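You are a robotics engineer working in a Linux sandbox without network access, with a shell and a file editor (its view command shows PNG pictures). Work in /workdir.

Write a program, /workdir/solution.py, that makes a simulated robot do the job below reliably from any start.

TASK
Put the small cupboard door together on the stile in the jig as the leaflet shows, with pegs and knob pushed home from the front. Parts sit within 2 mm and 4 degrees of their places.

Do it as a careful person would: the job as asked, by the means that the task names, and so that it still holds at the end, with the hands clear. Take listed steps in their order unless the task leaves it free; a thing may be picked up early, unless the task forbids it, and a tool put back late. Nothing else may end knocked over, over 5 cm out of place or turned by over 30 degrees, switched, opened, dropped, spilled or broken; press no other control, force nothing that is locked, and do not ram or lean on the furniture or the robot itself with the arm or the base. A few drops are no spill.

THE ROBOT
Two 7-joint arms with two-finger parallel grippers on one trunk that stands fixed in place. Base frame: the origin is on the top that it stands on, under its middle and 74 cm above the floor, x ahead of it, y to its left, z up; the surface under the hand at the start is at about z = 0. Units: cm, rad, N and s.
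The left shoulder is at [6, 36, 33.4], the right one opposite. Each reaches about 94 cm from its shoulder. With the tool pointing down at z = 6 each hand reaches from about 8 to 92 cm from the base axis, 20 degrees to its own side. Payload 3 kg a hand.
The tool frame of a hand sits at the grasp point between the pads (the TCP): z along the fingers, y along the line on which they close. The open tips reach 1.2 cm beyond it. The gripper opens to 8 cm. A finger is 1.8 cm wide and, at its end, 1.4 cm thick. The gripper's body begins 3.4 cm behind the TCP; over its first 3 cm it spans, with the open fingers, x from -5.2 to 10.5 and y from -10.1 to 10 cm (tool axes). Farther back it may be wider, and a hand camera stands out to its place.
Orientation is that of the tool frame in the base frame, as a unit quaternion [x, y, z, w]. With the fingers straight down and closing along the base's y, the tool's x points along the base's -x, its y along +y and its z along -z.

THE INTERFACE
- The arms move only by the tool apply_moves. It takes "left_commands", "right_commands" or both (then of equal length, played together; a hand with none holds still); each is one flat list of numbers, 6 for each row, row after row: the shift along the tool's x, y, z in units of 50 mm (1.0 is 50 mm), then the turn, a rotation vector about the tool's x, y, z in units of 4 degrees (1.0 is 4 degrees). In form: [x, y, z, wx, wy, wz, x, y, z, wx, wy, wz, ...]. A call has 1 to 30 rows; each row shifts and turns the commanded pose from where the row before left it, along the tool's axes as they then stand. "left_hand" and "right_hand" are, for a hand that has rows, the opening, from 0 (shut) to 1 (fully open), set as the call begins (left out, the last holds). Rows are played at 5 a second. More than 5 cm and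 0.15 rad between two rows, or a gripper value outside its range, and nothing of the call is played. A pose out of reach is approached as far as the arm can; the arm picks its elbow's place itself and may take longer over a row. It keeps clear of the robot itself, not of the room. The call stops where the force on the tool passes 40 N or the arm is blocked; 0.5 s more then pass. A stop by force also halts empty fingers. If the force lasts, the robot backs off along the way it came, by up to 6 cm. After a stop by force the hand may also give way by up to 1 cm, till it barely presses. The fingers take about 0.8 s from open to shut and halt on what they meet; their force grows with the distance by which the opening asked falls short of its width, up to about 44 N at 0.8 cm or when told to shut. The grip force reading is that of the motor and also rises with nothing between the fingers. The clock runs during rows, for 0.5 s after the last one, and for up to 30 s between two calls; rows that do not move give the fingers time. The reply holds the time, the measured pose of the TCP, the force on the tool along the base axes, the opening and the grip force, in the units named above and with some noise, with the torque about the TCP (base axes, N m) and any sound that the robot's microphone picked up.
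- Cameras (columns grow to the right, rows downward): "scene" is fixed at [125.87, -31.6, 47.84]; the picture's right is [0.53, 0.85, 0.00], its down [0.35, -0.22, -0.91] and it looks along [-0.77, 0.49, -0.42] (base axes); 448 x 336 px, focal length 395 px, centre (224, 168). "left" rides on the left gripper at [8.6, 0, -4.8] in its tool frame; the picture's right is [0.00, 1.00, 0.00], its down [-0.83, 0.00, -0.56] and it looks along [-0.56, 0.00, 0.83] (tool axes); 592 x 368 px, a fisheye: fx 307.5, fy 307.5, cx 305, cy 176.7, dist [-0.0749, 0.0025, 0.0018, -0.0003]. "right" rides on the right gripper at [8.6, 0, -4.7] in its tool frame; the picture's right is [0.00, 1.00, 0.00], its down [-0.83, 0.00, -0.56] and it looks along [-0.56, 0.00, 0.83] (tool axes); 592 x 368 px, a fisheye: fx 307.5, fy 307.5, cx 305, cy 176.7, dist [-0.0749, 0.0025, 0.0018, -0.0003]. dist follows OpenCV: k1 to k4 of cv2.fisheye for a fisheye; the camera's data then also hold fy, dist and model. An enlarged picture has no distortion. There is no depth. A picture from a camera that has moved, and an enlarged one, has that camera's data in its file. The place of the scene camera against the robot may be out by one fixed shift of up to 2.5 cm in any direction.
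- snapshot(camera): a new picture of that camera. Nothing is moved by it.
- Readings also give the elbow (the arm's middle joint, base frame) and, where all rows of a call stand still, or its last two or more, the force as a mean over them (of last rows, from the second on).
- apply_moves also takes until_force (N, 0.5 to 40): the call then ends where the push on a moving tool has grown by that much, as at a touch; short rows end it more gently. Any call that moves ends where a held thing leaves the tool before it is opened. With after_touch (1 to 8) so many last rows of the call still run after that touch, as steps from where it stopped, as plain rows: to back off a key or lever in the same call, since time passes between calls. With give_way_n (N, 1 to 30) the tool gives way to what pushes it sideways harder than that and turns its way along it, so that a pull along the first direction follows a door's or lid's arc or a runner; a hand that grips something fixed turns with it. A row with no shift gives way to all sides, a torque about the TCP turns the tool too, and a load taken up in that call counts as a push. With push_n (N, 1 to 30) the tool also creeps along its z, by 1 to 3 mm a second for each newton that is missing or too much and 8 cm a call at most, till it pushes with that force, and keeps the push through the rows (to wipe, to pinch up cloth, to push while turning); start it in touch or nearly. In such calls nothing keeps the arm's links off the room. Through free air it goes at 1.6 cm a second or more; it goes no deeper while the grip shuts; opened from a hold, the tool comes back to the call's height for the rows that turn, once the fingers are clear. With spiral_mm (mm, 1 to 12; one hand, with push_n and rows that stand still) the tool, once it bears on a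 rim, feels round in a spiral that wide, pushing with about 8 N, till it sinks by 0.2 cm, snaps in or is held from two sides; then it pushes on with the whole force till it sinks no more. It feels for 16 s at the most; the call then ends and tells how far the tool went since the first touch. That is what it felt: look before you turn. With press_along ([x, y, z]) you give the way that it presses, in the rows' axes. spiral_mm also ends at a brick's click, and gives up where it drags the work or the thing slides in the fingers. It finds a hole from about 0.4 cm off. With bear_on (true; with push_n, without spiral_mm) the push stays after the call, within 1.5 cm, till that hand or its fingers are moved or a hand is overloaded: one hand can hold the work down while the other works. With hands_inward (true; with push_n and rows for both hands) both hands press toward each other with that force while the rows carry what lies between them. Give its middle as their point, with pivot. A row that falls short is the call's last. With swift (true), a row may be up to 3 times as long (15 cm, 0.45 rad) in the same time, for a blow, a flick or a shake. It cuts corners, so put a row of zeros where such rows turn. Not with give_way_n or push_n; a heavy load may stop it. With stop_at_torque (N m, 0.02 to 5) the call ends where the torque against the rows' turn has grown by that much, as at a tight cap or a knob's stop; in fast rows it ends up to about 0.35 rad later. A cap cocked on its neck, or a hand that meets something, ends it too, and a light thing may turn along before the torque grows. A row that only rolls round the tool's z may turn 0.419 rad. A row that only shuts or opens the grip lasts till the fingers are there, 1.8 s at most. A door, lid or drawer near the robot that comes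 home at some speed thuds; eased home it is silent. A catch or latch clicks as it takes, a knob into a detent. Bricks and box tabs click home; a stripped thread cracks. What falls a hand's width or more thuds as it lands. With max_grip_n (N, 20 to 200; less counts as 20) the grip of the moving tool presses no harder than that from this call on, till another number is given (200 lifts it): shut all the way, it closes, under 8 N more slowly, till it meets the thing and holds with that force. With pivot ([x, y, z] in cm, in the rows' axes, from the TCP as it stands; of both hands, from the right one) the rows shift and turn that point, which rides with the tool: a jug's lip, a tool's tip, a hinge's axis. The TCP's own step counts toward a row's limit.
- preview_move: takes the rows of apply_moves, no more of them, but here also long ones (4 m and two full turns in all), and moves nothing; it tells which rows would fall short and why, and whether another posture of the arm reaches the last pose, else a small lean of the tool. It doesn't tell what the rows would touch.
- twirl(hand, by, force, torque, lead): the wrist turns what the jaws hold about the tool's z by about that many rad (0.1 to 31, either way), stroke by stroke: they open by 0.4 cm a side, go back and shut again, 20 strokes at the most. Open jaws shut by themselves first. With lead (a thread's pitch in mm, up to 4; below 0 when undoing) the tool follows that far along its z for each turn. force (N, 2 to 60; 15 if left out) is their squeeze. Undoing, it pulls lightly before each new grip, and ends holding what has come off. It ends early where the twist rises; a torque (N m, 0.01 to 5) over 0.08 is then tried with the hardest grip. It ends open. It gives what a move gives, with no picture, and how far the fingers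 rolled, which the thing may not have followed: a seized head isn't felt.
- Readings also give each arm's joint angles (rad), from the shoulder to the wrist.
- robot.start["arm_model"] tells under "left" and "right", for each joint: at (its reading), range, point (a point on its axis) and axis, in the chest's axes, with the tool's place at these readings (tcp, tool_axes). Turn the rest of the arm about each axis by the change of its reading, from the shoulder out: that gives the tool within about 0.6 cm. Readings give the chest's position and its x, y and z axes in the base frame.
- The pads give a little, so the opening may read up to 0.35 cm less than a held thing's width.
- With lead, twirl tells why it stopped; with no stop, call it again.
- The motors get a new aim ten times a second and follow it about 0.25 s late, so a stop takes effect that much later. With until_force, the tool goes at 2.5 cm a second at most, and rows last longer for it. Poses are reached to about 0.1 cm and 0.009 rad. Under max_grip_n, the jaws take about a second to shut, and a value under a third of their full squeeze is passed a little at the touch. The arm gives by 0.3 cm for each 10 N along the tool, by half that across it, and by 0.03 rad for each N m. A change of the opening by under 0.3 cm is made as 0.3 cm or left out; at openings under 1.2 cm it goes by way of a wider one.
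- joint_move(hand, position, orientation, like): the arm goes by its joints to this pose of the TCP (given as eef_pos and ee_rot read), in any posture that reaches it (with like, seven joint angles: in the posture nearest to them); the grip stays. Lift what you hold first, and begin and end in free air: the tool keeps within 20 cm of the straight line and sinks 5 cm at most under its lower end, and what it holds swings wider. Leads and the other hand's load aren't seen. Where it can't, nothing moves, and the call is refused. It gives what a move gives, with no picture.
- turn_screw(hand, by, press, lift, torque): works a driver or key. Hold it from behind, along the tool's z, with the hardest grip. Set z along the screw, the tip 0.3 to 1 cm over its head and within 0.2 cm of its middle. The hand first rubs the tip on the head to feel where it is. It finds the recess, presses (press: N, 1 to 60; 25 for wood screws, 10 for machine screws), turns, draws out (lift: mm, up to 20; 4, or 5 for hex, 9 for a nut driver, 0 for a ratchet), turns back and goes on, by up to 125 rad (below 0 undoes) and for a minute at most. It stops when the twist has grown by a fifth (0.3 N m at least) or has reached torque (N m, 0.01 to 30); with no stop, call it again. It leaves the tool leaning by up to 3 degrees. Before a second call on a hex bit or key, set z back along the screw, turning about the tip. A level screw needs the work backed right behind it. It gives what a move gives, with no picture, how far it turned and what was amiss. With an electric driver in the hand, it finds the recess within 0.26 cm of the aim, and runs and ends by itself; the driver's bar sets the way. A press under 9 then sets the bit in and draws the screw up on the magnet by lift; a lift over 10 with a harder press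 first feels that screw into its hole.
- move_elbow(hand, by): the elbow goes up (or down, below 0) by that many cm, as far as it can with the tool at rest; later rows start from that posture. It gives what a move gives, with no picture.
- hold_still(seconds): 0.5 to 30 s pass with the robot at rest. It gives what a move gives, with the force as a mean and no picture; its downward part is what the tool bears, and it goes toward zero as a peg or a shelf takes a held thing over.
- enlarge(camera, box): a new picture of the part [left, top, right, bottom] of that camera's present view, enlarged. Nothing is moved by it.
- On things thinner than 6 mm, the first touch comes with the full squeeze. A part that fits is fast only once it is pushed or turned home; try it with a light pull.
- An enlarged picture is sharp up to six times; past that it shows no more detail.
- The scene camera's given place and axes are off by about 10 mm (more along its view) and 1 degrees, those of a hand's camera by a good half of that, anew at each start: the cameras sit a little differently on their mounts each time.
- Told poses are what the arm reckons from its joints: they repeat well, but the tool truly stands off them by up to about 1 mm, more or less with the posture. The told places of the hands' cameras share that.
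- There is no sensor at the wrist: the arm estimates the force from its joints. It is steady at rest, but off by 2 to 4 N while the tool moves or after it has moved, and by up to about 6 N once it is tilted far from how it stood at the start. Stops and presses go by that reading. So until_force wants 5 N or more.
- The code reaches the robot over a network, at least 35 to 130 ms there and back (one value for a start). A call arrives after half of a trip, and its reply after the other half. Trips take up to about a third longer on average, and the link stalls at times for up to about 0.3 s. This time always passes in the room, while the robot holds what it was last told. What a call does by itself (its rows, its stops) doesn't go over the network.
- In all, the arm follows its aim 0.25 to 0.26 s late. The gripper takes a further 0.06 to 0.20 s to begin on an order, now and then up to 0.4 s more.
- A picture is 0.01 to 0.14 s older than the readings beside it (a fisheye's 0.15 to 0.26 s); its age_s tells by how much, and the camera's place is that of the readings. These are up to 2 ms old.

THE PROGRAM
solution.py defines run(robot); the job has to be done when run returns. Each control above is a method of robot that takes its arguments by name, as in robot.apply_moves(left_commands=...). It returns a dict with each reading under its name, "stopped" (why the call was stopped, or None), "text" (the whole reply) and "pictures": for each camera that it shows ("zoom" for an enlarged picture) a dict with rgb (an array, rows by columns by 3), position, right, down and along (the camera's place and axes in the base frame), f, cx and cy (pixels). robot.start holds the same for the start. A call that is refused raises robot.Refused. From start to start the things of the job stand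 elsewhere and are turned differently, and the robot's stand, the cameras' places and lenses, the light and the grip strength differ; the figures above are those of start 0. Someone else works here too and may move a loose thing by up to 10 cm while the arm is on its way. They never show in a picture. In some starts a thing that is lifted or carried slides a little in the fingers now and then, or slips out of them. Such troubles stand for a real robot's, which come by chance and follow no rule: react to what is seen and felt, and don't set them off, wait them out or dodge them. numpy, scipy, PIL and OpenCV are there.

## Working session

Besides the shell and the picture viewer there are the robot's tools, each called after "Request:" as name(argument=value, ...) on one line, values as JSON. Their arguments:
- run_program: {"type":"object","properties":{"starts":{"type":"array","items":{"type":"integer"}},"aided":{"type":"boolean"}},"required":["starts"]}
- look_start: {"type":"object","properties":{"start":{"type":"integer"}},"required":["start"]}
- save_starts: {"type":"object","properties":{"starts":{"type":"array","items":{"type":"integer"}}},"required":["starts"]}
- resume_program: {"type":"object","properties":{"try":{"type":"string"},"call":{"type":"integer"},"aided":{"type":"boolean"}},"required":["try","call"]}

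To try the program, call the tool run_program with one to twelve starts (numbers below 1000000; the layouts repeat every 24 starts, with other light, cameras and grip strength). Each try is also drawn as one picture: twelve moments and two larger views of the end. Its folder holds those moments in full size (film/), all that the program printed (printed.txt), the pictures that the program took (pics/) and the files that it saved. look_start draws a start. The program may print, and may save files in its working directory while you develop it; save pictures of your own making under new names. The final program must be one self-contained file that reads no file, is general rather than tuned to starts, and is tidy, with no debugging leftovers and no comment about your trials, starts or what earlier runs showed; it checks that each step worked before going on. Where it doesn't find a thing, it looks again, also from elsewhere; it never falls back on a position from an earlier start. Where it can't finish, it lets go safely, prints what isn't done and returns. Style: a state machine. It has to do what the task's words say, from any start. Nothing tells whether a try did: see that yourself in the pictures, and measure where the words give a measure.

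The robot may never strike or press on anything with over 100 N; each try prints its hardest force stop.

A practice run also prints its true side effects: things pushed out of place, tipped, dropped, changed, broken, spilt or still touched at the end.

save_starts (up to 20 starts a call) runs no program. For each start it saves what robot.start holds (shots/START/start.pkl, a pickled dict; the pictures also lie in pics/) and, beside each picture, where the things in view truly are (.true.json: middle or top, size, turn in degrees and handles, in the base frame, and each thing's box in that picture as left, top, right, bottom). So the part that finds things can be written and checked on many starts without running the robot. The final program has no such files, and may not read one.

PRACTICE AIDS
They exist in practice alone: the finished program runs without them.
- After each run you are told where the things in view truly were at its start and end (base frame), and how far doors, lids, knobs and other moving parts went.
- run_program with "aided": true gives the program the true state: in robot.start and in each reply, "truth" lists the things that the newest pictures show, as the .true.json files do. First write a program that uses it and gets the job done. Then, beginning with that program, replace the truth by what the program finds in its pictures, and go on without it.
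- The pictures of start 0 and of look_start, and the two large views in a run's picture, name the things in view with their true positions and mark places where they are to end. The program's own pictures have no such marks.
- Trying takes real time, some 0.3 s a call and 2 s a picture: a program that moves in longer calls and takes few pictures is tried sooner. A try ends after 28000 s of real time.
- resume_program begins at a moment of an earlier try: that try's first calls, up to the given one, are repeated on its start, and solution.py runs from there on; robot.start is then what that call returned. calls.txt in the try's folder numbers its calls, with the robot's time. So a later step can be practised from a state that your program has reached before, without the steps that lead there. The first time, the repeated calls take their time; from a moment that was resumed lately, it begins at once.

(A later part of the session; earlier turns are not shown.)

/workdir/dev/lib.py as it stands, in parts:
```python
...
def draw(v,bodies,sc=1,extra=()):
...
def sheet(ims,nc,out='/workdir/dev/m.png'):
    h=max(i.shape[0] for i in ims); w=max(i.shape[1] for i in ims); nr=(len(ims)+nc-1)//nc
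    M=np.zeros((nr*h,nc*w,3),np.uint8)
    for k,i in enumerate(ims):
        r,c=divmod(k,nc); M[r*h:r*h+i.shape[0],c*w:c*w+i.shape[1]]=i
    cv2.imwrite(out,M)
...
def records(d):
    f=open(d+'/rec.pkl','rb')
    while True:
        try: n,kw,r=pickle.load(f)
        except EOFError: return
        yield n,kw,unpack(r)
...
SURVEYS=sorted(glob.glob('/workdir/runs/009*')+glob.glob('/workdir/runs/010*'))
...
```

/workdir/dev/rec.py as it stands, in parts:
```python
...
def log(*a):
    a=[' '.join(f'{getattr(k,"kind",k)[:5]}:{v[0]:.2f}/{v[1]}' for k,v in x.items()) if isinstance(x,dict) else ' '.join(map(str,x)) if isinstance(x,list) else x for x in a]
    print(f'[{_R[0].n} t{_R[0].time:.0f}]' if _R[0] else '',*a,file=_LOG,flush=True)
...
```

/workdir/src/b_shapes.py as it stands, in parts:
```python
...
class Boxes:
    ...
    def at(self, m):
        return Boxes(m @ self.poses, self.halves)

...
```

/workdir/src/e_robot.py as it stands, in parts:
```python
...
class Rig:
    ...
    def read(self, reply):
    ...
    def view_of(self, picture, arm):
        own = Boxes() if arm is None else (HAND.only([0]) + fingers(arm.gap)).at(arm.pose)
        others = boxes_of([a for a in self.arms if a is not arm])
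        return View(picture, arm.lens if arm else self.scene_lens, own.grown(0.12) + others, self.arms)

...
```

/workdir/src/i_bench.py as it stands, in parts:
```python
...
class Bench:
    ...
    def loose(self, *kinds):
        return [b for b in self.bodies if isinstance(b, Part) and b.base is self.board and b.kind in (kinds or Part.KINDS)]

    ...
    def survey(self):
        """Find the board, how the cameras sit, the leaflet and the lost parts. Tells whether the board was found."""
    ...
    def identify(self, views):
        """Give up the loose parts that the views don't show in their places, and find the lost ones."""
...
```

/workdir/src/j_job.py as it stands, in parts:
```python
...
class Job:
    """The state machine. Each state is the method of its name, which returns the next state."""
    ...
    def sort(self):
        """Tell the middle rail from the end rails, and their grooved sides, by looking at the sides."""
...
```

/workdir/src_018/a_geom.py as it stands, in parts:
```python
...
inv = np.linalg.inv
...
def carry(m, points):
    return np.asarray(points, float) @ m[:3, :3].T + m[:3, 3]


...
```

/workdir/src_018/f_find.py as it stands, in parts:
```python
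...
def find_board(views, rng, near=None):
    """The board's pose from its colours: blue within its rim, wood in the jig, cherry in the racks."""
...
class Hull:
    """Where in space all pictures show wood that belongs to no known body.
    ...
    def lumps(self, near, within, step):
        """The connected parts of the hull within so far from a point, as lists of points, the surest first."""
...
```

Request:
run_program(starts=[0,1,2,3,4,5,6,7,8,9,10,11], aided=true)

```text
start 0: the program ran to its end; ended at 495 s after 214 calls; force stops 0; side effects: door rail middle on the floor; picture: runs/019_start0/film.png
truly, at the start (base frame, cm): knob stile middle [58.3, 11.7, 3.0], turned 135.0 degrees; end rail middle [83.5, -5.2, 2.4], turned -178.0 degrees; middle rail middle [78.7, -0.8, 8.3], turned -57.0 degrees; end rail middle [49.4, -10.2, 2.4], turned -151.0 degrees; cherry door panel middle [30.1, 18.7, 6.5], turned 135.0 degrees; cherry door panel middle [24.8, 13.4, 6.5], turned 135.0 degrees; walnut peg middle [45.4, 24.8, 3.2], turned 135.0 degrees; walnut peg middle [42.2, 28.0, 3.2], turned 135.0 degrees; walnut peg middle [39.0, 31.2, 3.2], turned 135.0 degrees; walnut peg middle [35.8, 34.4, 3.2], turned 135.0 degrees; walnut door knob middle [36.2, 24.9, 3.2], turned 135.0 degrees; hinge stile middle [47.0, 0.3, 6.0], turned 135.0 degrees; door board middle [50.6, 3.9, 3.6], turned 135.0 degrees; cupboard door leaflet middle [27.8, -17.7, 13.3], turned 127.0 degrees
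truly, at the end (base frame, cm): knob stile middle [58.3, 11.7, 3.0], turned 135.0 degrees; end rail middle [84.2, -4.9, 2.3], turned -178.0 degrees; middle rail middle [69.7, 2.2, -73.0], turned -85.0 degrees; end rail middle [65.1, -5.0, 2.4], turned -120.0 degrees; cherry door panel middle [30.1, 18.7, 6.5], turned 135.0 degrees; cherry door panel middle [24.8, 13.4, 6.5], turned 135.0 degrees; walnut peg middle [45.4, 24.9, 3.2], turned 135.0 degrees; walnut peg middle [42.2, 28.0, 3.2], turned 135.0 degrees; walnut peg middle [39.0, 31.2, 3.2], turned 135.0 degrees; walnut peg middle [35.8, 34.4, 3.2], turned 135.0 degrees; walnut door knob middle [36.2, 24.9, 3.2], turned 135.0 degrees
Not done: middle rail, end rail, end rail, panel, panel, knob stile, peg, peg, peg, peg, knob (no hand can get at the rail)
real 894 cpu 261

start 1: the program ran to its end; ended at 930 s after 586 calls; force stops 0; side effects: none; picture: runs/019_start1/film.png
truly, at the start (base frame, cm): knob stile middle [54.8, 8.1, 3.0], turned 135.0 degrees; end rail middle [50.6, -21.2, 2.4], turned -52.0 degrees; middle rail middle [55.6, -27.2, 2.4], turned -109.0 degrees; end rail middle [74.3, -14.1, 2.4], turned -46.0 degrees; cherry door panel middle [26.5, 15.2, 6.5], turned 135.0 degrees; cherry door panel middle [21.2, 9.9, 6.5], turned 135.0 degrees; walnut peg middle [41.8, 21.3, 3.2], turned 135.0 degrees; walnut peg middle [38.6, 24.5, 3.2], turned 135.0 degrees; walnut peg middle [35.5, 27.7, 3.2], turned 135.0 degrees; walnut peg middle [32.3, 30.9, 3.2], turned 135.0 degrees; walnut door knob middle [32.7, 21.4, 3.2], turned 135.0 degrees; hinge stile middle [43.5, -3.2, 6.0], turned 135.0 degrees; door board middle [47.0, 0.3, 3.6], turned 135.0 degrees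; cupboard door leaflet middle [23.2, -26.5, 13.3], turned 130.0 degrees
truly, at the end (base frame, cm): knob stile middle [43.5, -3.2, 18.2], turned 135.0 degrees; end rail middle [50.6, -10.3, 12.1], turned 135.0 degrees; middle rail middle [43.5, -3.2, 12.1], turned -45.0 degrees; end rail middle [36.4, 3.8, 12.1], turned -45.0 degrees; cherry door panel middle [40.0, 0.3, 12.1], turned 135.0 degrees; cherry door panel middle [47.1, -6.8, 12.1], turned 135.0 degrees; walnut peg middle [51.1, -9.8, 6.3], turned 135.0 degrees; walnut peg middle [36.9, 4.3, 6.3], turned 136.0 degrees; walnut peg middle [51.1, -9.8, 17.9], turned 136.0 degrees; walnut peg middle [36.9, 4.4, 17.9], turned 136.0 degrees; walnut door knob middle [44.4, -2.3, 17.8], turned 136.0 degrees
The door is together.
real 1685 cpu 213

start 2: the program ran to its end; ended at 305 s after 187 calls; force stops 0; side effects: none; picture: runs/019_start2/film.png
truly, at the start (base frame, cm): knob stile middle [61.9, 29.3, 3.0], turned 135.0 degrees; end rail middle [61.2, 2.6, 2.4], turned 135.0 degrees; middle rail middle [76.4, 7.7, 2.4], turned -134.0 degrees; end rail middle [63.5, 12.4, 2.4], turned 62.0 degrees; cherry door panel middle [33.6, 36.4, 6.5], turned 135.0 degrees; cherry door panel middle [28.3, 31.1, 6.5], turned 135.0 degrees; walnut peg middle [48.9, 42.5, 3.2], turned 135.0 degrees; walnut peg middle [45.7, 45.7, 3.2], turned 135.0 degrees; walnut peg middle [42.5, 48.9, 3.2], turned 135.0 degrees; walnut peg middle [39.4, 52.1, 3.2], turned 135.0 degrees; walnut door knob middle [39.8, 42.6, 3.2], turned 135.0 degrees; hinge stile middle [50.6, 18.0, 6.0], turned 135.0 degrees; door board middle [54.1, 21.6, 3.6], turned 135.0 degrees; cupboard door leaflet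 middle [27.4, 5.0, 13.3], turned 132.0 degrees
truly, at the end (base frame, cm): knob stile middle [61.9, 29.3, 3.0], turned 135.0 degrees; end rail middle [57.6, 11.0, 12.1], turned 135.0 degrees; middle rail middle [50.5, 18.0, 12.1], turned 135.0 degrees; end rail middle [43.5, 25.1, 12.1], turned -45.0 degrees; cherry door panel middle [33.6, 36.4, 6.5], turned 135.0 degrees; cherry door panel middle [28.3, 31.1, 6.5], turned 135.0 degrees; walnut peg middle [48.9, 42.5, 3.2], turned 135.0 degrees; walnut peg middle [45.7, 45.7, 3.2], turned 135.0 degrees; walnut peg middle [42.5, 48.9, 3.2], turned 135.0 degrees; walnut peg middle [39.4, 52.1, 3.2], turned 135.0 degrees; walnut door knob middle [39.8, 42.6, 3.2], turned 135.0 degrees; folded orange t-shirt middle [44.4, -51.8, 3.1], turned -44.0 degrees
Not done: panel, panel, knob stile, peg, peg, peg, peg, knob (no clear way for the right arm)
real 533 cpu 96

start 3: the program ran to its end; ended at 776 s after 518 calls; force stops 1, the hardest at 40 N; side effects: none; picture: runs/019_start3/film.png
truly, at the start (base frame, cm): knob stile middle [54.8, 15.2, 3.0], turned 135.0 degrees; end rail middle [41.2, -6.3, 2.4], turned -133.0 degrees; middle rail middle [64.3, -13.6, 8.3], turned 11.0 degrees; end rail middle [70.0, -12.0, 2.4], turned -35.0 degrees; cherry door panel middle [26.5, 22.3, 6.5], turned 135.0 degrees; cherry door panel middle [21.2, 17.0, 6.5], turned 135.0 degrees; walnut peg middle [41.8, 28.4, 3.2], turned 135.0 degrees; walnut peg middle [38.6, 31.6, 3.2], turned 135.0 degrees; walnut peg middle [35.5, 34.8, 3.2], turned 135.0 degrees; walnut peg middle [32.3, 37.9, 3.2], turned 135.0 degrees; walnut door knob middle [32.7, 28.5, 3.2], turned 135.0 degrees; hinge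 stile middle [43.5, 3.9, 6.0], turned 135.0 degrees; door board middle [47.0, 7.4, 3.6], turned 135.0 degrees
truly, at the end (base frame, cm): knob stile middle [43.5, 3.9, 18.2], turned 135.0 degrees; end rail middle [36.4, 11.0, 12.1], turned -45.0 degrees; middle rail middle [43.5, 3.9, 12.1], turned -45.0 degrees; end rail middle [50.6, -3.2, 12.1], turned 135.0 degrees; cherry door panel middle [47.1, 0.3, 12.1], turned 135.0 degrees; cherry door panel middle [40.0, 7.4, 12.1], turned 135.0 degrees; walnut peg middle [51.1, -2.7, 6.3], turned 134.0 degrees; walnut peg middle [38.7, 31.5, 3.2], turned 132.0 degrees; walnut peg middle [40.7, 13.0, 2.1], turned -45.0 degrees; walnut peg middle [32.3, 37.9, 3.2], turned 132.0 degrees; walnut door knob middle [32.8, 28.4, 3.2], turned 130.0 degrees
Not done: peg, peg, peg, knob (no place to lay the peg down)
real 1375 cpu 182

start 4: the program ran to its end; ended at 1353 s after 776 calls; force stops 1, the hardest at 55 N; side effects: none; picture: runs/019_start4/film.png
truly, at the start (base frame, cm): knob stile middle [61.9, 29.3, 3.0], turned 135.0 degrees; end rail middle [74.3, 24.9, 2.4], turned -174.0 degrees; middle rail middle [48.7, 10.3, 4.4], turned -120.0 degrees; end rail middle [49.4, 8.8, 2.4], turned 55.0 degrees; cherry door panel middle [33.6, 36.4, 6.5], turned 135.0 degrees; cherry door panel middle [28.3, 31.1, 6.5], turned 135.0 degrees; walnut peg middle [48.9, 42.5, 3.2], turned 135.0 degrees; walnut peg middle [45.7, 45.7, 3.2], turned 135.0 degrees; walnut peg middle [42.5, 48.9, 3.2], turned 135.0 degrees; walnut peg middle [39.4, 52.1, 3.2], turned 135.0 degrees; walnut door knob middle [39.8, 42.6, 3.2], turned 135.0 degrees; hinge stile middle [50.6, 18.0, 6.0], turned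 135.0 degrees; door board middle [54.1, 21.6, 3.6], turned 135.0 degrees; cupboard door leaflet middle [25.7, 3.0, 13.3], turned 144.0 degrees
truly, at the end (base frame, cm): knob stile middle [60.8, 30.2, 3.0], turned 134.0 degrees; end rail middle [56.4, 11.9, 12.1], turned 134.0 degrees; middle rail middle [49.4, 19.1, 12.1], turned -46.0 degrees; end rail middle [74.1, -4.7, 2.4], turned -60.0 degrees; cherry door panel middle [32.6, 37.5, 6.5], turned 135.0 degrees; cherry door panel middle [27.3, 32.3, 6.5], turned 135.0 degrees; walnut peg middle [47.9, 43.6, 3.2], turned 137.0 degrees; walnut peg middle [44.8, 46.8, 3.2], turned 137.0 degrees; walnut peg middle [41.6, 50.0, 3.2], turned 137.0 degrees; walnut peg middle [38.5, 53.2, 3.2], turned 136.0 degrees; walnut door knob middle [38.9, 43.7, 3.2], turned 130.0 degrees; folded orange t-shirt middle [44.4, -51.8, 3.1], turned -44.0 degrees
Not done: end rail, panel, panel, knob stile, peg, peg, peg, peg, knob (the rail does not go in)
real 2369 cpu 251

start 5: the program ran to its end; ended at 819 s after 563 calls; force stops 0; side effects: none; picture: runs/019_start5/film.png
truly, at the start (base frame, cm): knob stile middle [54.8, 8.1, 3.0], turned 135.0 degrees; end rail middle [40.2, -10.5, 2.4], turned 8.0 degrees; middle rail middle [64.7, -16.0, 5.0], turned -36.0 degrees; end rail middle [47.2, -20.6, 2.4], turned -153.0 degrees; cherry door panel middle [26.5, 15.2, 6.5], turned 135.0 degrees; cherry door panel middle [21.2, 9.9, 6.5], turned 135.0 degrees; walnut peg middle [41.8, 21.3, 3.2], turned 135.0 degrees; walnut peg middle [38.6, 24.5, 3.2], turned 135.0 degrees; walnut peg middle [35.5, 27.7, 3.2], turned 135.0 degrees; walnut peg middle [32.3, 30.9, 3.2], turned 135.0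 degrees; walnut door knob middle [32.7, 21.4, 3.2], turned 135.0 degrees; hinge stile middle [43.5, -3.2, 6.0], turned 135.0 degrees; door board middle [47.0, 0.4, 3.6], turned 135.0 degrees
truly, at the end (base frame, cm): knob stile middle [43.5, -3.2, 18.2], turned 135.0 degrees; end rail middle [36.5, 3.9, 12.1], turned -45.0 degrees; middle rail middle [43.5, -3.2, 12.1], turned 135.0 degrees; end rail middle [50.6, -10.3, 12.1], turned 135.0 degrees; cherry door panel middle [47.1, -6.7, 12.1], turned 135.0 degrees; cherry door panel middle [40.0, 0.3, 12.1], turned 135.0 degrees; walnut peg middle [51.1, -9.8, 6.3], turned 136.0 degrees; walnut peg middle [36.9, 4.4, 6.3], turned 136.0 degrees; walnut peg middle [51.0, -9.8, 17.9], turned 136.0 degrees; walnut peg middle [37.0, 4.4, 17.9], turned 136.0 degrees; walnut door knob middle [44.5, -2.3, 17.8], turned 136.0 degrees; cupboard door leaflet middle [29.3, -30.1, 13.3], turned 129.0 degrees
The door is together.
real 1489 cpu 194

start 6: the program ran to its end; ended at 798 s after 561 calls; force stops 0; side effects: none; picture: runs/019_start6/film.png
truly, at the start (base frame, cm): knob stile middle [54.8, 15.2, 3.0], turned 135.0 degrees; end rail middle [58.1, -4.7, 2.4], turned 1.0 degrees; middle rail middle [78.8, -9.8, 2.4], turned 9.0 degrees; end rail middle [64.9, -1.6, 2.4], turned 36.0 degrees; cherry door panel middle [26.5, 22.3, 6.5], turned 135.0 degrees; cherry door panel middle [21.2, 17.0, 6.5], turned 135.0 degrees; walnut peg middle [41.8, 28.4, 3.2], turned 135.0 degrees; walnut peg middle [38.6, 31.6, 3.2], turned 135.0 degrees; walnut peg middle [35.5, 34.8, 3.2], turned 135.0 degrees; walnut peg middle [32.3, 37.9, 3.2], turned 135.0 degrees; walnut door knob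 middle [32.7, 28.5, 3.2], turned 135.0 degrees; hinge stile middle [43.5, 3.9, 6.0], turned 135.0 degrees; door board middle [47.0, 7.4, 3.6], turned 135.0 degrees; cupboard door leaflet middle [24.4, -20.9, 13.3], turned 122.0 degrees
truly, at the end (base frame, cm): knob stile middle [43.4, 3.7, 18.2], turned 135.0 degrees; end rail middle [36.3, 10.8, 12.1], turned -45.0 degrees; middle rail middle [43.4, 3.7, 12.1], turned -45.0 degrees; end rail middle [50.5, -3.3, 12.1], turned 135.0 degrees; cherry door panel middle [47.0, 0.2, 12.1], turned 135.0 degrees; cherry door panel middle [39.8, 7.3, 12.1], turned 135.0 degrees; walnut peg middle [51.0, -2.8, 17.9], turned 136.0 degrees; walnut peg middle [51.0, -2.8, 6.3], turned 137.0 degrees; walnut peg middle [36.8, 11.3, 6.3], turned 136.0 degrees; walnut peg middle [36.8, 11.3, 17.9], turned 134.0 degrees; walnut door knob middle [44.3, 4.6, 17.8], turned 136.0 degrees
The door is together.
real 1475 cpu 190

start 7: the program ran to its end; ended at 747 s after 473 calls; force stops 0; side effects: none; picture: runs/019_start7/film.png
truly, at the start (base frame, cm): knob stile middle [54.8, 8.1, 3.0], turned 135.0 degrees; end rail middle [67.9, -12.5, 8.3], turned 15.0 degrees; middle rail middle [70.4, -18.3, 2.4], turned 140.0 degrees; end rail middle [63.2, -6.1, 2.4], turned 49.0 degrees; cherry door panel middle [26.5, 15.2, 6.5], turned 135.0 degrees; cherry door panel middle [21.2, 9.9, 6.5], turned 135.0 degrees; walnut peg middle [41.8, 21.3, 3.2], turned 135.0 degrees; walnut peg middle [38.6, 24.5, 3.2], turned 135.0 degrees; walnut peg middle [35.5, 27.7, 3.2], turned 135.0 degrees; walnut peg middle [32.3, 30.9, 3.2], turned 135.0 degrees; walnut door knob middle [32.7, 21.4, 3.2],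 turned 135.0 degrees; hinge stile middle [43.5, -3.2, 6.0], turned 135.0 degrees; door board middle [47.0, 0.3, 3.6], turned 135.0 degrees; cupboard door leaflet middle [27.3, -22.1, 13.3], turned 134.0 degrees
truly, at the end (base frame, cm): knob stile middle [43.5, -3.2, 18.2], turned 135.0 degrees; end rail middle [50.6, -10.3, 12.1], turned 135.0 degrees; middle rail middle [43.5, -3.2, 12.1], turned 135.0 degrees; end rail middle [36.4, 3.9, 12.1], turned -45.0 degrees; cherry door panel middle [40.0, 0.3, 12.1], turned 135.0 degrees; cherry door panel middle [47.1, -6.8, 12.1], turned 135.0 degrees; walnut peg middle [51.1, -9.8, 6.3], turned 135.0 degrees; walnut peg middle [38.6, 24.5, 3.2], turned 138.0 degrees; walnut peg middle [39.4, 6.6, 2.1], turned 134.0 degrees; walnut peg middle [32.3, 30.9, 3.2], turned 138.0 degrees; walnut door knob middle [32.7, 21.4, 3.2], turned 137.0 degrees
Not done: peg, peg, peg, knob (no place to lay the peg down)
real 1314 cpu 156

start 8: the program ran to its end; ended at 867 s after 596 calls; force stops 0; side effects: none; picture: runs/019_start8/film.png
truly, at the start (base frame, cm): knob stile middle [51.3, 4.6, 3.0], turned 135.0 degrees; end rail middle [59.0, -24.4, 2.4], turned -140.0 degrees; middle rail middle [41.0, -19.0, 2.4], turned 17.0 degrees; end rail middle [70.9, -10.6, 2.4], turned -118.0 degrees; cherry door panel middle [23.0, 11.7, 6.5], turned 135.0 degrees; cherry door panel middle [17.7, 6.4, 6.5], turned 135.0 degrees; walnut peg middle [38.3, 17.8, 3.2], turned 135.0 degrees; walnut peg middle [35.1, 21.0, 3.2], turned 135.0 degrees; walnut peg middle [31.9, 24.1, 3.2], turned 135.0 degrees; walnut peg middle [28.7, 27.3, 3.2], turned 135.0 degrees; walnut door knob middle [29.2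, 17.9, 3.2], turned 135.0 degrees; hinge stile middle [40.0, -6.7, 6.0], turned 135.0 degrees; door board middle [43.5, -3.2, 3.6], turned 135.0 degrees; cupboard door leaflet middle [20.2, -21.9, 13.3], turned 136.0 degrees
truly, at the end (base frame, cm): knob stile middle [39.9, -6.7, 18.2], turned 135.0 degrees; end rail middle [32.8, 0.4, 12.1], turned -45.0 degrees; middle rail middle [39.9, -6.7, 12.1], turned -45.0 degrees; end rail middle [46.9, -13.8, 12.1], turned 135.0 degrees; cherry door panel middle [43.4, -10.2, 12.1], turned 135.0 degrees; cherry door panel middle [36.3, -3.2, 12.1], turned 135.0 degrees; walnut peg middle [47.5, -13.2, 6.3], turned 136.0 degrees; walnut peg middle [47.5, -13.2, 17.9], turned 138.0 degrees; walnut peg middle [33.3, 0.8, 6.3], turned 136.0 degrees; walnut peg middle [33.4, 1.0, 17.9], turned 136.0 degrees; walnut door knob middle [40.8, -5.8, 17.8], turned 136.0 degrees
The door is together.
real 1556 cpu 191

start 9: the program ran to its end; ended at 872 s after 559 calls; force stops 0; side effects: none; picture: runs/019_start9/film.png
truly, at the start (base frame, cm): knob stile middle [54.8, 8.1, 3.0], turned 135.0 degrees; end rail middle [49.9, -23.5, 2.4], turned 9.0 degrees; middle rail middle [40.9, -11.7, 2.4], turned 43.0 degrees; end rail middle [72.0, -21.2, 2.4], turned -75.0 degrees; cherry door panel middle [26.5, 15.2, 6.5], turned 135.0 degrees; cherry door panel middle [21.2, 9.9, 6.5], turned 135.0 degrees; walnut peg middle [41.8, 21.3, 3.2], turned 135.0 degrees; walnut peg middle [38.6, 24.5, 3.2], turned 135.0 degrees; walnut peg middle [35.5, 27.7, 3.2], turned 135.0 degrees; walnut peg middle [32.3, 30.9, 3.2], turned 135.0 degrees; walnut door knob middle [32.7, 21.4, 3.2], turned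 135.0 degrees; hinge stile middle [43.5, -3.2, 6.0], turned 135.0 degrees; door board middle [47.0, 0.4, 3.6], turned 135.0 degrees; cupboard door leaflet middle [27.0, -29.9, 13.3], turned 137.0 degrees
truly, at the end (base frame, cm): knob stile middle [43.5, -3.3, 18.2], turned 135.0 degrees; end rail middle [50.5, -10.4, 12.1], turned 135.0 degrees; middle rail middle [43.5, -3.3, 12.1], turned -45.0 degrees; end rail middle [36.4, 3.8, 12.1], turned -45.0 degrees; cherry door panel middle [39.9, 0.2, 12.1], turned 135.0 degrees; cherry door panel middle [47.0, -6.8, 12.1], turned 135.0 degrees; walnut peg middle [51.0, -9.9, 6.3], turned 135.0 degrees; walnut peg middle [51.1, -9.9, 17.9], turned 134.0 degrees; walnut peg middle [36.9, 4.2, 6.3], turned 136.0 degrees; walnut peg middle [36.9, 4.3, 17.9], turned 138.0 degrees; walnut door knob middle [44.4, -2.4, 17.9], turned 136.0 degrees; cupboard door leaflet middle [27.0, -29.9, 13.3], turned 137.0 degrees
The door is together.
real 1574 cpu 191

start 10: the program ran to its end; ended at 372 s after 246 calls; force stops 0; side effects: none; picture: runs/019_start10/film.png
truly, at the start (base frame, cm): knob stile middle [54.8, 8.1, 3.0], turned 135.0 degrees; end rail middle [74.2, -16.8, 2.4], turned -66.0 degrees; middle rail middle [60.4, -6.9, 2.4], turned 65.0 degrees; end rail middle [81.2, -10.3, 2.4], turned -121.0 degrees; cherry door panel middle [26.5, 15.2, 6.5], turned 135.0 degrees; cherry door panel middle [21.2, 9.9, 6.5], turned 135.0 degrees; walnut peg middle [41.8, 21.3, 3.2], turned 135.0 degrees; walnut peg middle [38.6, 24.5, 3.2], turned 135.0 degrees; walnut peg middle [35.5, 27.7, 3.2], turned 135.0 degrees; walnut peg middle [32.3, 30.9, 3.2], turned 135.0 degrees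; walnut door knob middle [32.7, 21.4, 3.2], turned 135.0 degrees; hinge stile middle [43.5, -3.2, 6.0], turned 135.0 degrees; door board middle [47.0, 0.3, 3.6], turned 135.0 degrees
truly, at the end (base frame, cm): knob stile middle [54.8, 8.1, 3.0], turned 135.0 degrees; end rail middle [36.4, 3.9, 12.1], turned -45.0 degrees; middle rail middle [43.5, -3.2, 12.1], turned -45.0 degrees; end rail middle [50.6, -10.3, 12.1], turned 135.0 degrees; cherry door panel middle [47.0, -6.7, 12.1], turned 135.0 degrees; cherry door panel middle [21.2, 9.9, 6.5], turned 135.0 degrees; walnut peg middle [41.8, 21.3, 3.2], turned 136.0 degrees; walnut peg middle [38.6, 24.5, 3.2], turned 136.0 degrees; walnut peg middle [35.4, 27.7, 3.2], turned 136.0 degrees; walnut peg middle [32.3, 30.9, 3.2], turned 136.0 degrees; walnut door knob middle [32.7, 21.4, 3.2], turned 135.0 degrees
Not done: panel, knob stile, peg, peg, peg, peg, knob (no hand can get at the panel)
real 618 cpu 76

start 11: the program ran to its end; ended at 817 s after 557 calls; force stops 0; side effects: none; picture: runs/019_start11/film.png
truly, at the start (base frame, cm): knob stile middle [61.9, 29.3, 3.0], turned 135.0 degrees; end rail middle [47.7, 12.2, 2.4], turned -125.0 degrees; middle rail middle [74.5, 9.9, 8.3], turned 167.0 degrees; end rail middle [68.4, 16.9, 2.4], turned 55.0 degrees; cherry door panel middle [33.6, 36.4, 6.5], turned 135.0 degrees; cherry door panel middle [28.3, 31.1, 6.5], turned 135.0 degrees; walnut peg middle [48.9, 42.5, 3.2], turned 135.0 degrees; walnut peg middle [45.7, 45.7, 3.2], turned 135.0 degrees; walnut peg middle [42.5, 48.9, 3.2], turned 135.0 degrees; walnut peg middle [39.4, 52.1, 3.2], turned 135.0 degrees; walnut door knob middle [39.8, 42.6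, 3.2], turned 135.0 degrees; hinge stile middle [50.6, 18.0, 6.0], turned 135.0 degrees; door board middle [54.1, 21.6, 3.6], turned 135.0 degrees; cupboard door leaflet middle [26.7, 1.9, 13.3], turned 129.0 degrees
truly, at the end (base frame, cm): knob stile middle [50.5, 17.9, 18.2], turned 135.0 degrees; end rail middle [57.6, 10.9, 12.1], turned 135.0 degrees; middle rail middle [50.5, 17.9, 12.1], turned 135.0 degrees; end rail middle [43.4, 24.9, 12.1], turned -45.0 degrees; cherry door panel middle [54.0, 14.4, 12.1], turned 135.0 degrees; cherry door panel middle [46.9, 21.4, 12.1], turned 135.0 degrees; walnut peg middle [58.1, 11.4, 6.3], turned 136.0 degrees; walnut peg middle [43.9, 25.4, 6.3], turned 136.0 degrees; walnut peg middle [58.1, 11.3, 17.9], turned 136.0 degrees; walnut peg middle [44.0, 25.4, 17.9], turned 135.0 degrees; walnut door knob middle [51.4, 18.8, 17.9], turned 136.0 degrees; folded orange t-shirt middle [44.4, -51.8, 3.1], turned -44.0 degrees
The door is together.
real 1437 cpu 179
```

```bash
cd /workdir; cat > dev/tl.sh <<'E'
#!/bin/sh
# troubles of a run, repeated lines folded
grep -E '!!!|^\[[0-9]+ t[0-9]+\] ---|stopped|spiral|sound|Traceback|missing|found|=====|refused' $1/log.txt | grep -v "RECOVER" | cut -c1-${2:-110} | awk '{k=$0; sub(/^\[[^]]*\] /,"",k); if(k!=p) print; p=k}'
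E
chmod +x dev/tl.sh; for s in 0 2 10; do echo "#### $s"; dev/tl.sh runs/019_start$s | head -32; done
```

```text
#### 0
[0 t0] --- SURVEY
[31 t50] found rail [-9.11  10.827  2.455  1.327  0.998  1.018]
[31 t50] found rail [-29.717 -16.915   2.412   1.469   0.65    0.645]
[31 t50] found rail [-13.797  25.847   1.067  -0.828   1.454  -1.021]
[32 t50] --- SORT
[41 t81] --- SLIDE
[41 t81] ===== slide right [-29.727 -16.9     2.42    1.469   0.652   0.642] [-29.727 -16.9     2.42    1.469 
[43 t100]    [sound] heard thud
[47 t102] --- SEARCH
[72 t146] found rail [-29.993 -17.535   2.297   1.758   0.58    0.798]
[73 t146] --- SORT
[76 t155] ===== lay rail right 2.3 True x [ 0.683 -0.183  0.707] z [ 0.683 -0.183 -0.707] at [-33.671  14.984 
[86 t182] --- LAY_DOWN
[98 t192] --- SORT
[98 t192] ===== lay rail right 0.7 True x [ 0.966 -0.259  0.   ] z [ 0. -0. -1.] at [-30.   14.    3.1]
[107 t220] --- LAY_DOWN
[118 t230] --- SORT
[118 t230] ===== lay rail right 0.5 True x [0.966 0.259 0.   ] z [ 0.  0. -1.] at [-16.5  -4.    3.1]
[127 t258] --- LAY_DOWN
[138 t269] --- SORT
[138 t269] ===== lay rail right 0.4 True x [0.966 0.259 0.   ] z [ 0.  0. -1.] at [-16.5  -4.    3.1]
[147 t298] --- LAY_DOWN
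[158 t307] --- SORT
[158 t307] ===== lay rail right 0.4 True x [0.966 0.259 0.   ] z [ 0.  0. -1.] at [-16.5  -4.    3.1]
[167 t334] --- LAY_DOWN
[178 t344] --- SORT
[178 t344] ===== lay rail right 0.4 True x [0.966 0.259 0.   ] z [ 0.  0. -1.] at [-16.5  -4.    3.1]
[187 t372] --- LAY_DOWN
[198 t382] --- SORT
[198 t382] !!! trouble in SORT no hand can get at the rail
[202 t402] --- SORT
[202 t402] !!! trouble in SORT no hand can get at the rail
#### 2
[0 t0] --- SURVEY
[30 t52] found rail [-18.397   8.403   2.447   0.001   2.211   2.223]
[30 t52] found rail [-13.131  -0.244   2.448   1.342  -0.982  -0.987]
[30 t52] found rail [-25.622  -6.02    2.433   1.215  -1.198  -1.201]
[31 t52] --- SORT
[51 t94] ===== middle rail left 6.2 True x [-0.001 -0.002  1.   ] z [0.    1.    0.002] at [-0.023  4.278 15.9
[88 t147] ===== end rail left 2.4 True x [ 0.001 -0.498 -0.867] z [ 0.001  0.867 -0.498] at [ 9.978  4.277 14.
[125 t197] ===== end rail left 2.5 True x [ 0.001 -0.498 -0.867] z [ 0.001  0.867 -0.498] at [-10.023   4.282 
[163 t244] ===== panel right 0.5 True x [-1.     0.    -0.001] z [ 0.001  0.002 -1.   ] at [-5.022  4.981 15.1
[166 t252] !!! trouble in TAKE no clear way for the right arm
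[168 t257] ===== panel right 0.4 True x [-1.     0.    -0.001] z [ 0.001  0.002 -1.   ] at [-5.022  4.981 15.1
[169 t259] !!! trouble in TAKE no clear way for the right arm
[171 t264] ===== panel right 0.4 True x [-1.     0.    -0.001] z [ 0.001  0.002 -1.   ] at [-5.022  4.981 15.1
[172 t267] !!! trouble in TAKE no clear way for the right arm
[174 t272] ===== panel right 0.5 True x [-1.     0.    -0.001] z [ 0.001  0.002 -1.   ] at [-5.022  4.981 15.1
[175 t274] !!! trouble in TAKE no clear way for the right arm
[177 t279] ===== panel right 0.4 True x [-1.     0.    -0.001] z [ 0.001  0.002 -1.   ] at [-5.022  4.981 15.1
[178 t282] !!! trouble in TAKE no clear way for the right arm
[180 t287] ===== panel right 0.5 True x [-1.     0.    -0.001] z [ 0.001  0.002 -1.   ] at [-5.022  4.981 15.1
[181 t289] !!! trouble in TAKE no clear way for the right arm
[183 t294] ===== panel right 0.5 True x [-1.     0.    -0.001] z [ 0.001  0.002 -1.   ] at [-5.022  4.981 15.1
[184 t297] !!! trouble in TAKE no clear way for the right arm
[186 t302] ===== panel right 0.5 True x [-1.     0.    -0.001] z [ 0.001  0.002 -1.   ] at [-5.022  4.981 15.1
[187 t305] !!! trouble in TAKE no clear way for the right arm
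[187 t305] --- GIVE_UP
[187 t305] --- FINISH
#### 10
[0 t0] --- SURVEY
[30 t46] found rail [-14.601  -4.3     2.418   1.026   1.454   1.457]
[30 t46] found rail [-31.719 -16.705   2.403   1.072   1.397   1.388]
[30 t46] found rail [-31.339  -7.108   2.385   0.36    2.02    2.016]
[31 t46] --- SORT
[56 t100] ===== middle rail right 3.1 True x [ 0.001 -0.5   -0.866] z [ 0.001  0.866 -0.5  ] at [-0.013  4.308
[93 t159] ===== end rail right 3.4 True x [ 0.001 -0.5   -0.866] z [ 0.001  0.866 -0.5  ] at [ 9.983  4.301 15
[130 t212] ===== end rail left 3.7 True x [-0.001 -0.5    0.866] z [ 0.    -0.866 -0.5  ] at [-10.014   5.714 
[171 t266] ===== panel right 0.4 True x [-1.     0.001 -0.001] z [ 0.001  0.    -1.   ] at [-5.016  5.011 15.1
[183 t286]    [apply_moves stopped] stopped in row 5 (right hand): the held thing left the tool; the commanded
[183 t286] !!! trouble in TAKE the panel did not come up
[189 t297] ===== panel right 0.4 True x [-1.     0.001 -0.001] z [ 0.001  0.    -1.   ] at [-5.016  5.011 15.1
[230 t354] !!! trouble in CHOOSE no hand can get at the panel
[246 t372] --- GIVE_UP
[246 t372] --- FINISH
```

View /workdir/runs/019_start0/film.png

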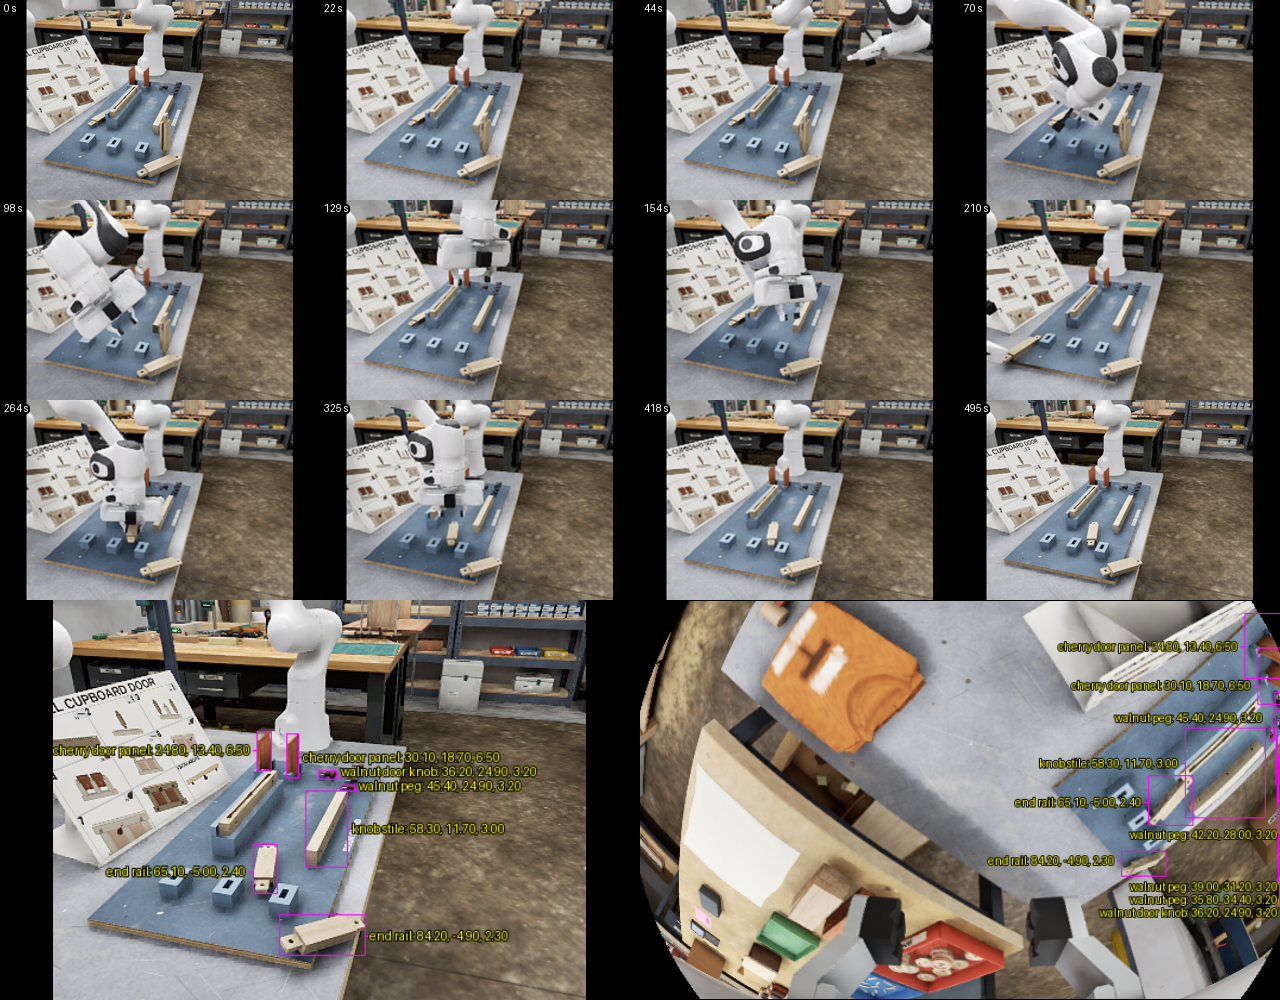

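```bash
cd /workdir; export OMP_NUM_THREADS=1; cat > dev/sv.py <<'E'
exec(open('/workdir/dev/lib.py').read())
def surveyed(d,ident=False):
    """bench after the survey's fit on the recorded views (cached)"""
    it=records(d); st=next(it)[2]
    class R: start=st; Refused=KeyError
    job=Job(R); rig=job.rig; b=job.bench; arms={"left": rig.left, "right": rig.right, "scene": None}; vs=[]; ns=0
    v0=[rig.view_of(p, arms[n]) for n,p in st['pictures'].items()]
    for n,kw,r in it:
        if isinstance(r,str): continue
        rig.read(r)
        if n=='enlarge':
            vs.append(rig.view_of(r['pictures']['zoom'],arms[kw['camera']])); ns+=kw['camera']=='scene'
            if ns==2: break
    b.tour=lambda *a:vs; c=d+'/sv.pkl'
    if glob.glob(c):
        B,H,L,fx,sw,pl=pickle.load(open(c,'rb')); b.home=b.board.pose=B; b.hinge.place=b.hinge_home=H; b.leaflet.pose=L; b.bodies.append(b.leaflet); b.found=True; b.views=vs
        rig.left.lens.fix,rig.right.lens.fix,rig.scene_lens.fix=fx
        for v,s in zip(vs,sw): v.sway=s
        for p,m in zip(b.loose(),pl): p.place=m
    else:
        b.home=b.board.pose=find_board(v0,b.rng)[0]; old=b.identify; b.identify=lambda v:None; b.survey(); b.identify=old
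        pickle.dump((b.home,b.hinge.place,b.leaflet.pose,[l.fix for l in(rig.left.lens,rig.right.lens,rig.scene_lens)],[v.sway for v in vs],[p.place for p in b.loose()]),open(c,'wb'))
    return job,vs
E
cat > dev/t30.py <<'E'
exec(open('/workdir/dev/sv.py').read())
job,vs=surveyed('/workdir/runs/019_start0'); b=job.bench
hull=Hull(vs,b.board,b.bodies)
for l in hull.lumps(b.board.middle,60,1.0)[:8]: print(len(l),carry(inv(b.board.pose),l).mean(0),np.sort(hull.at(l,len(vs)))[-50:].sum())
b.identify(vs)
sheet([draw(v,b.loose('rail'),.5) for v in vs],4)
E
python3 dev/t30.py; ls runs | grep -c "009\|010"; python3 - <<'E'
exec(open('/workdir/dev/lib.py').read())
print([ (n,kw.get('camera')) for n,kw,r in records('/workdir/runs/010_start27') if n=='enlarge'] if glob.glob('/workdir/runs/010_start27') else SURVEYS)
E
```

```text
[array([ 0.227, -0.247,  0.279, -0.001,  0.009, -0.011]), array([ 0.089,  0.104, -0.387,  0.007,  0.003, -0.   ]), array([ 0.452,  1.367, -1.073, -0.013, -0.018, -0.021])] [np.float64(0.01), np.float64(0.01), np.float64(0.03), np.float64(0.03), np.float64(0.02), np.float64(0.02), np.float64(0.02), np.float64(0.01), np.float64(0.0), np.float64(0.0)]
board {<__main__.Body object at 0x7f774bec8050>: (0.8883299798792756, 1988), <__main__.Body object at 0x7f774c3fa490>: (0.9415, 2000), <__main__.Part object at 0x7f774bec82f0>: (0.9492325855962219, 1694), <__main__.Part object at 0x7f774c3fa990>: (0.7824561403508772, 285), <__main__.Part object at 0x7f774c3faad0>: (0.7488789237668162, 223)}
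83 [-9.193 10.759  3.127] 40.24671
359 [-26.429 -17.331   6.467] 39.6
79 [-0.456 23.861  5.538] 14.999999
89 [-13.258  25.18    3.466] 14.762171
367 [-43.428 -15.589  12.775] 7.446342
50 [13.28 25.46 12.32] 4.956402
20 [ 0.35 27.7  11.8 ] 4.0265093
18 [-13.167  30.167  13.   ] 3.2877421
found rail [-9.109 10.825  2.455  1.329  0.996  1.019]
found rail [-29.716 -16.92    2.412   1.468   0.65    0.643]
found rail [-23.201 -16.623   8.32    0.003  -0.001   2.948]
14
[('enlarge', 'right'), ('enlarge', 'right'), ('enlarge', 'right'), ('enlarge', 'right'), ('enlarge', 'left'), ('enlarge', 'left'), ('enlarge', 'left'), ('enlarge', 'left'), ('enlarge', 'scene'), ('enlarge', 'scene')]
```

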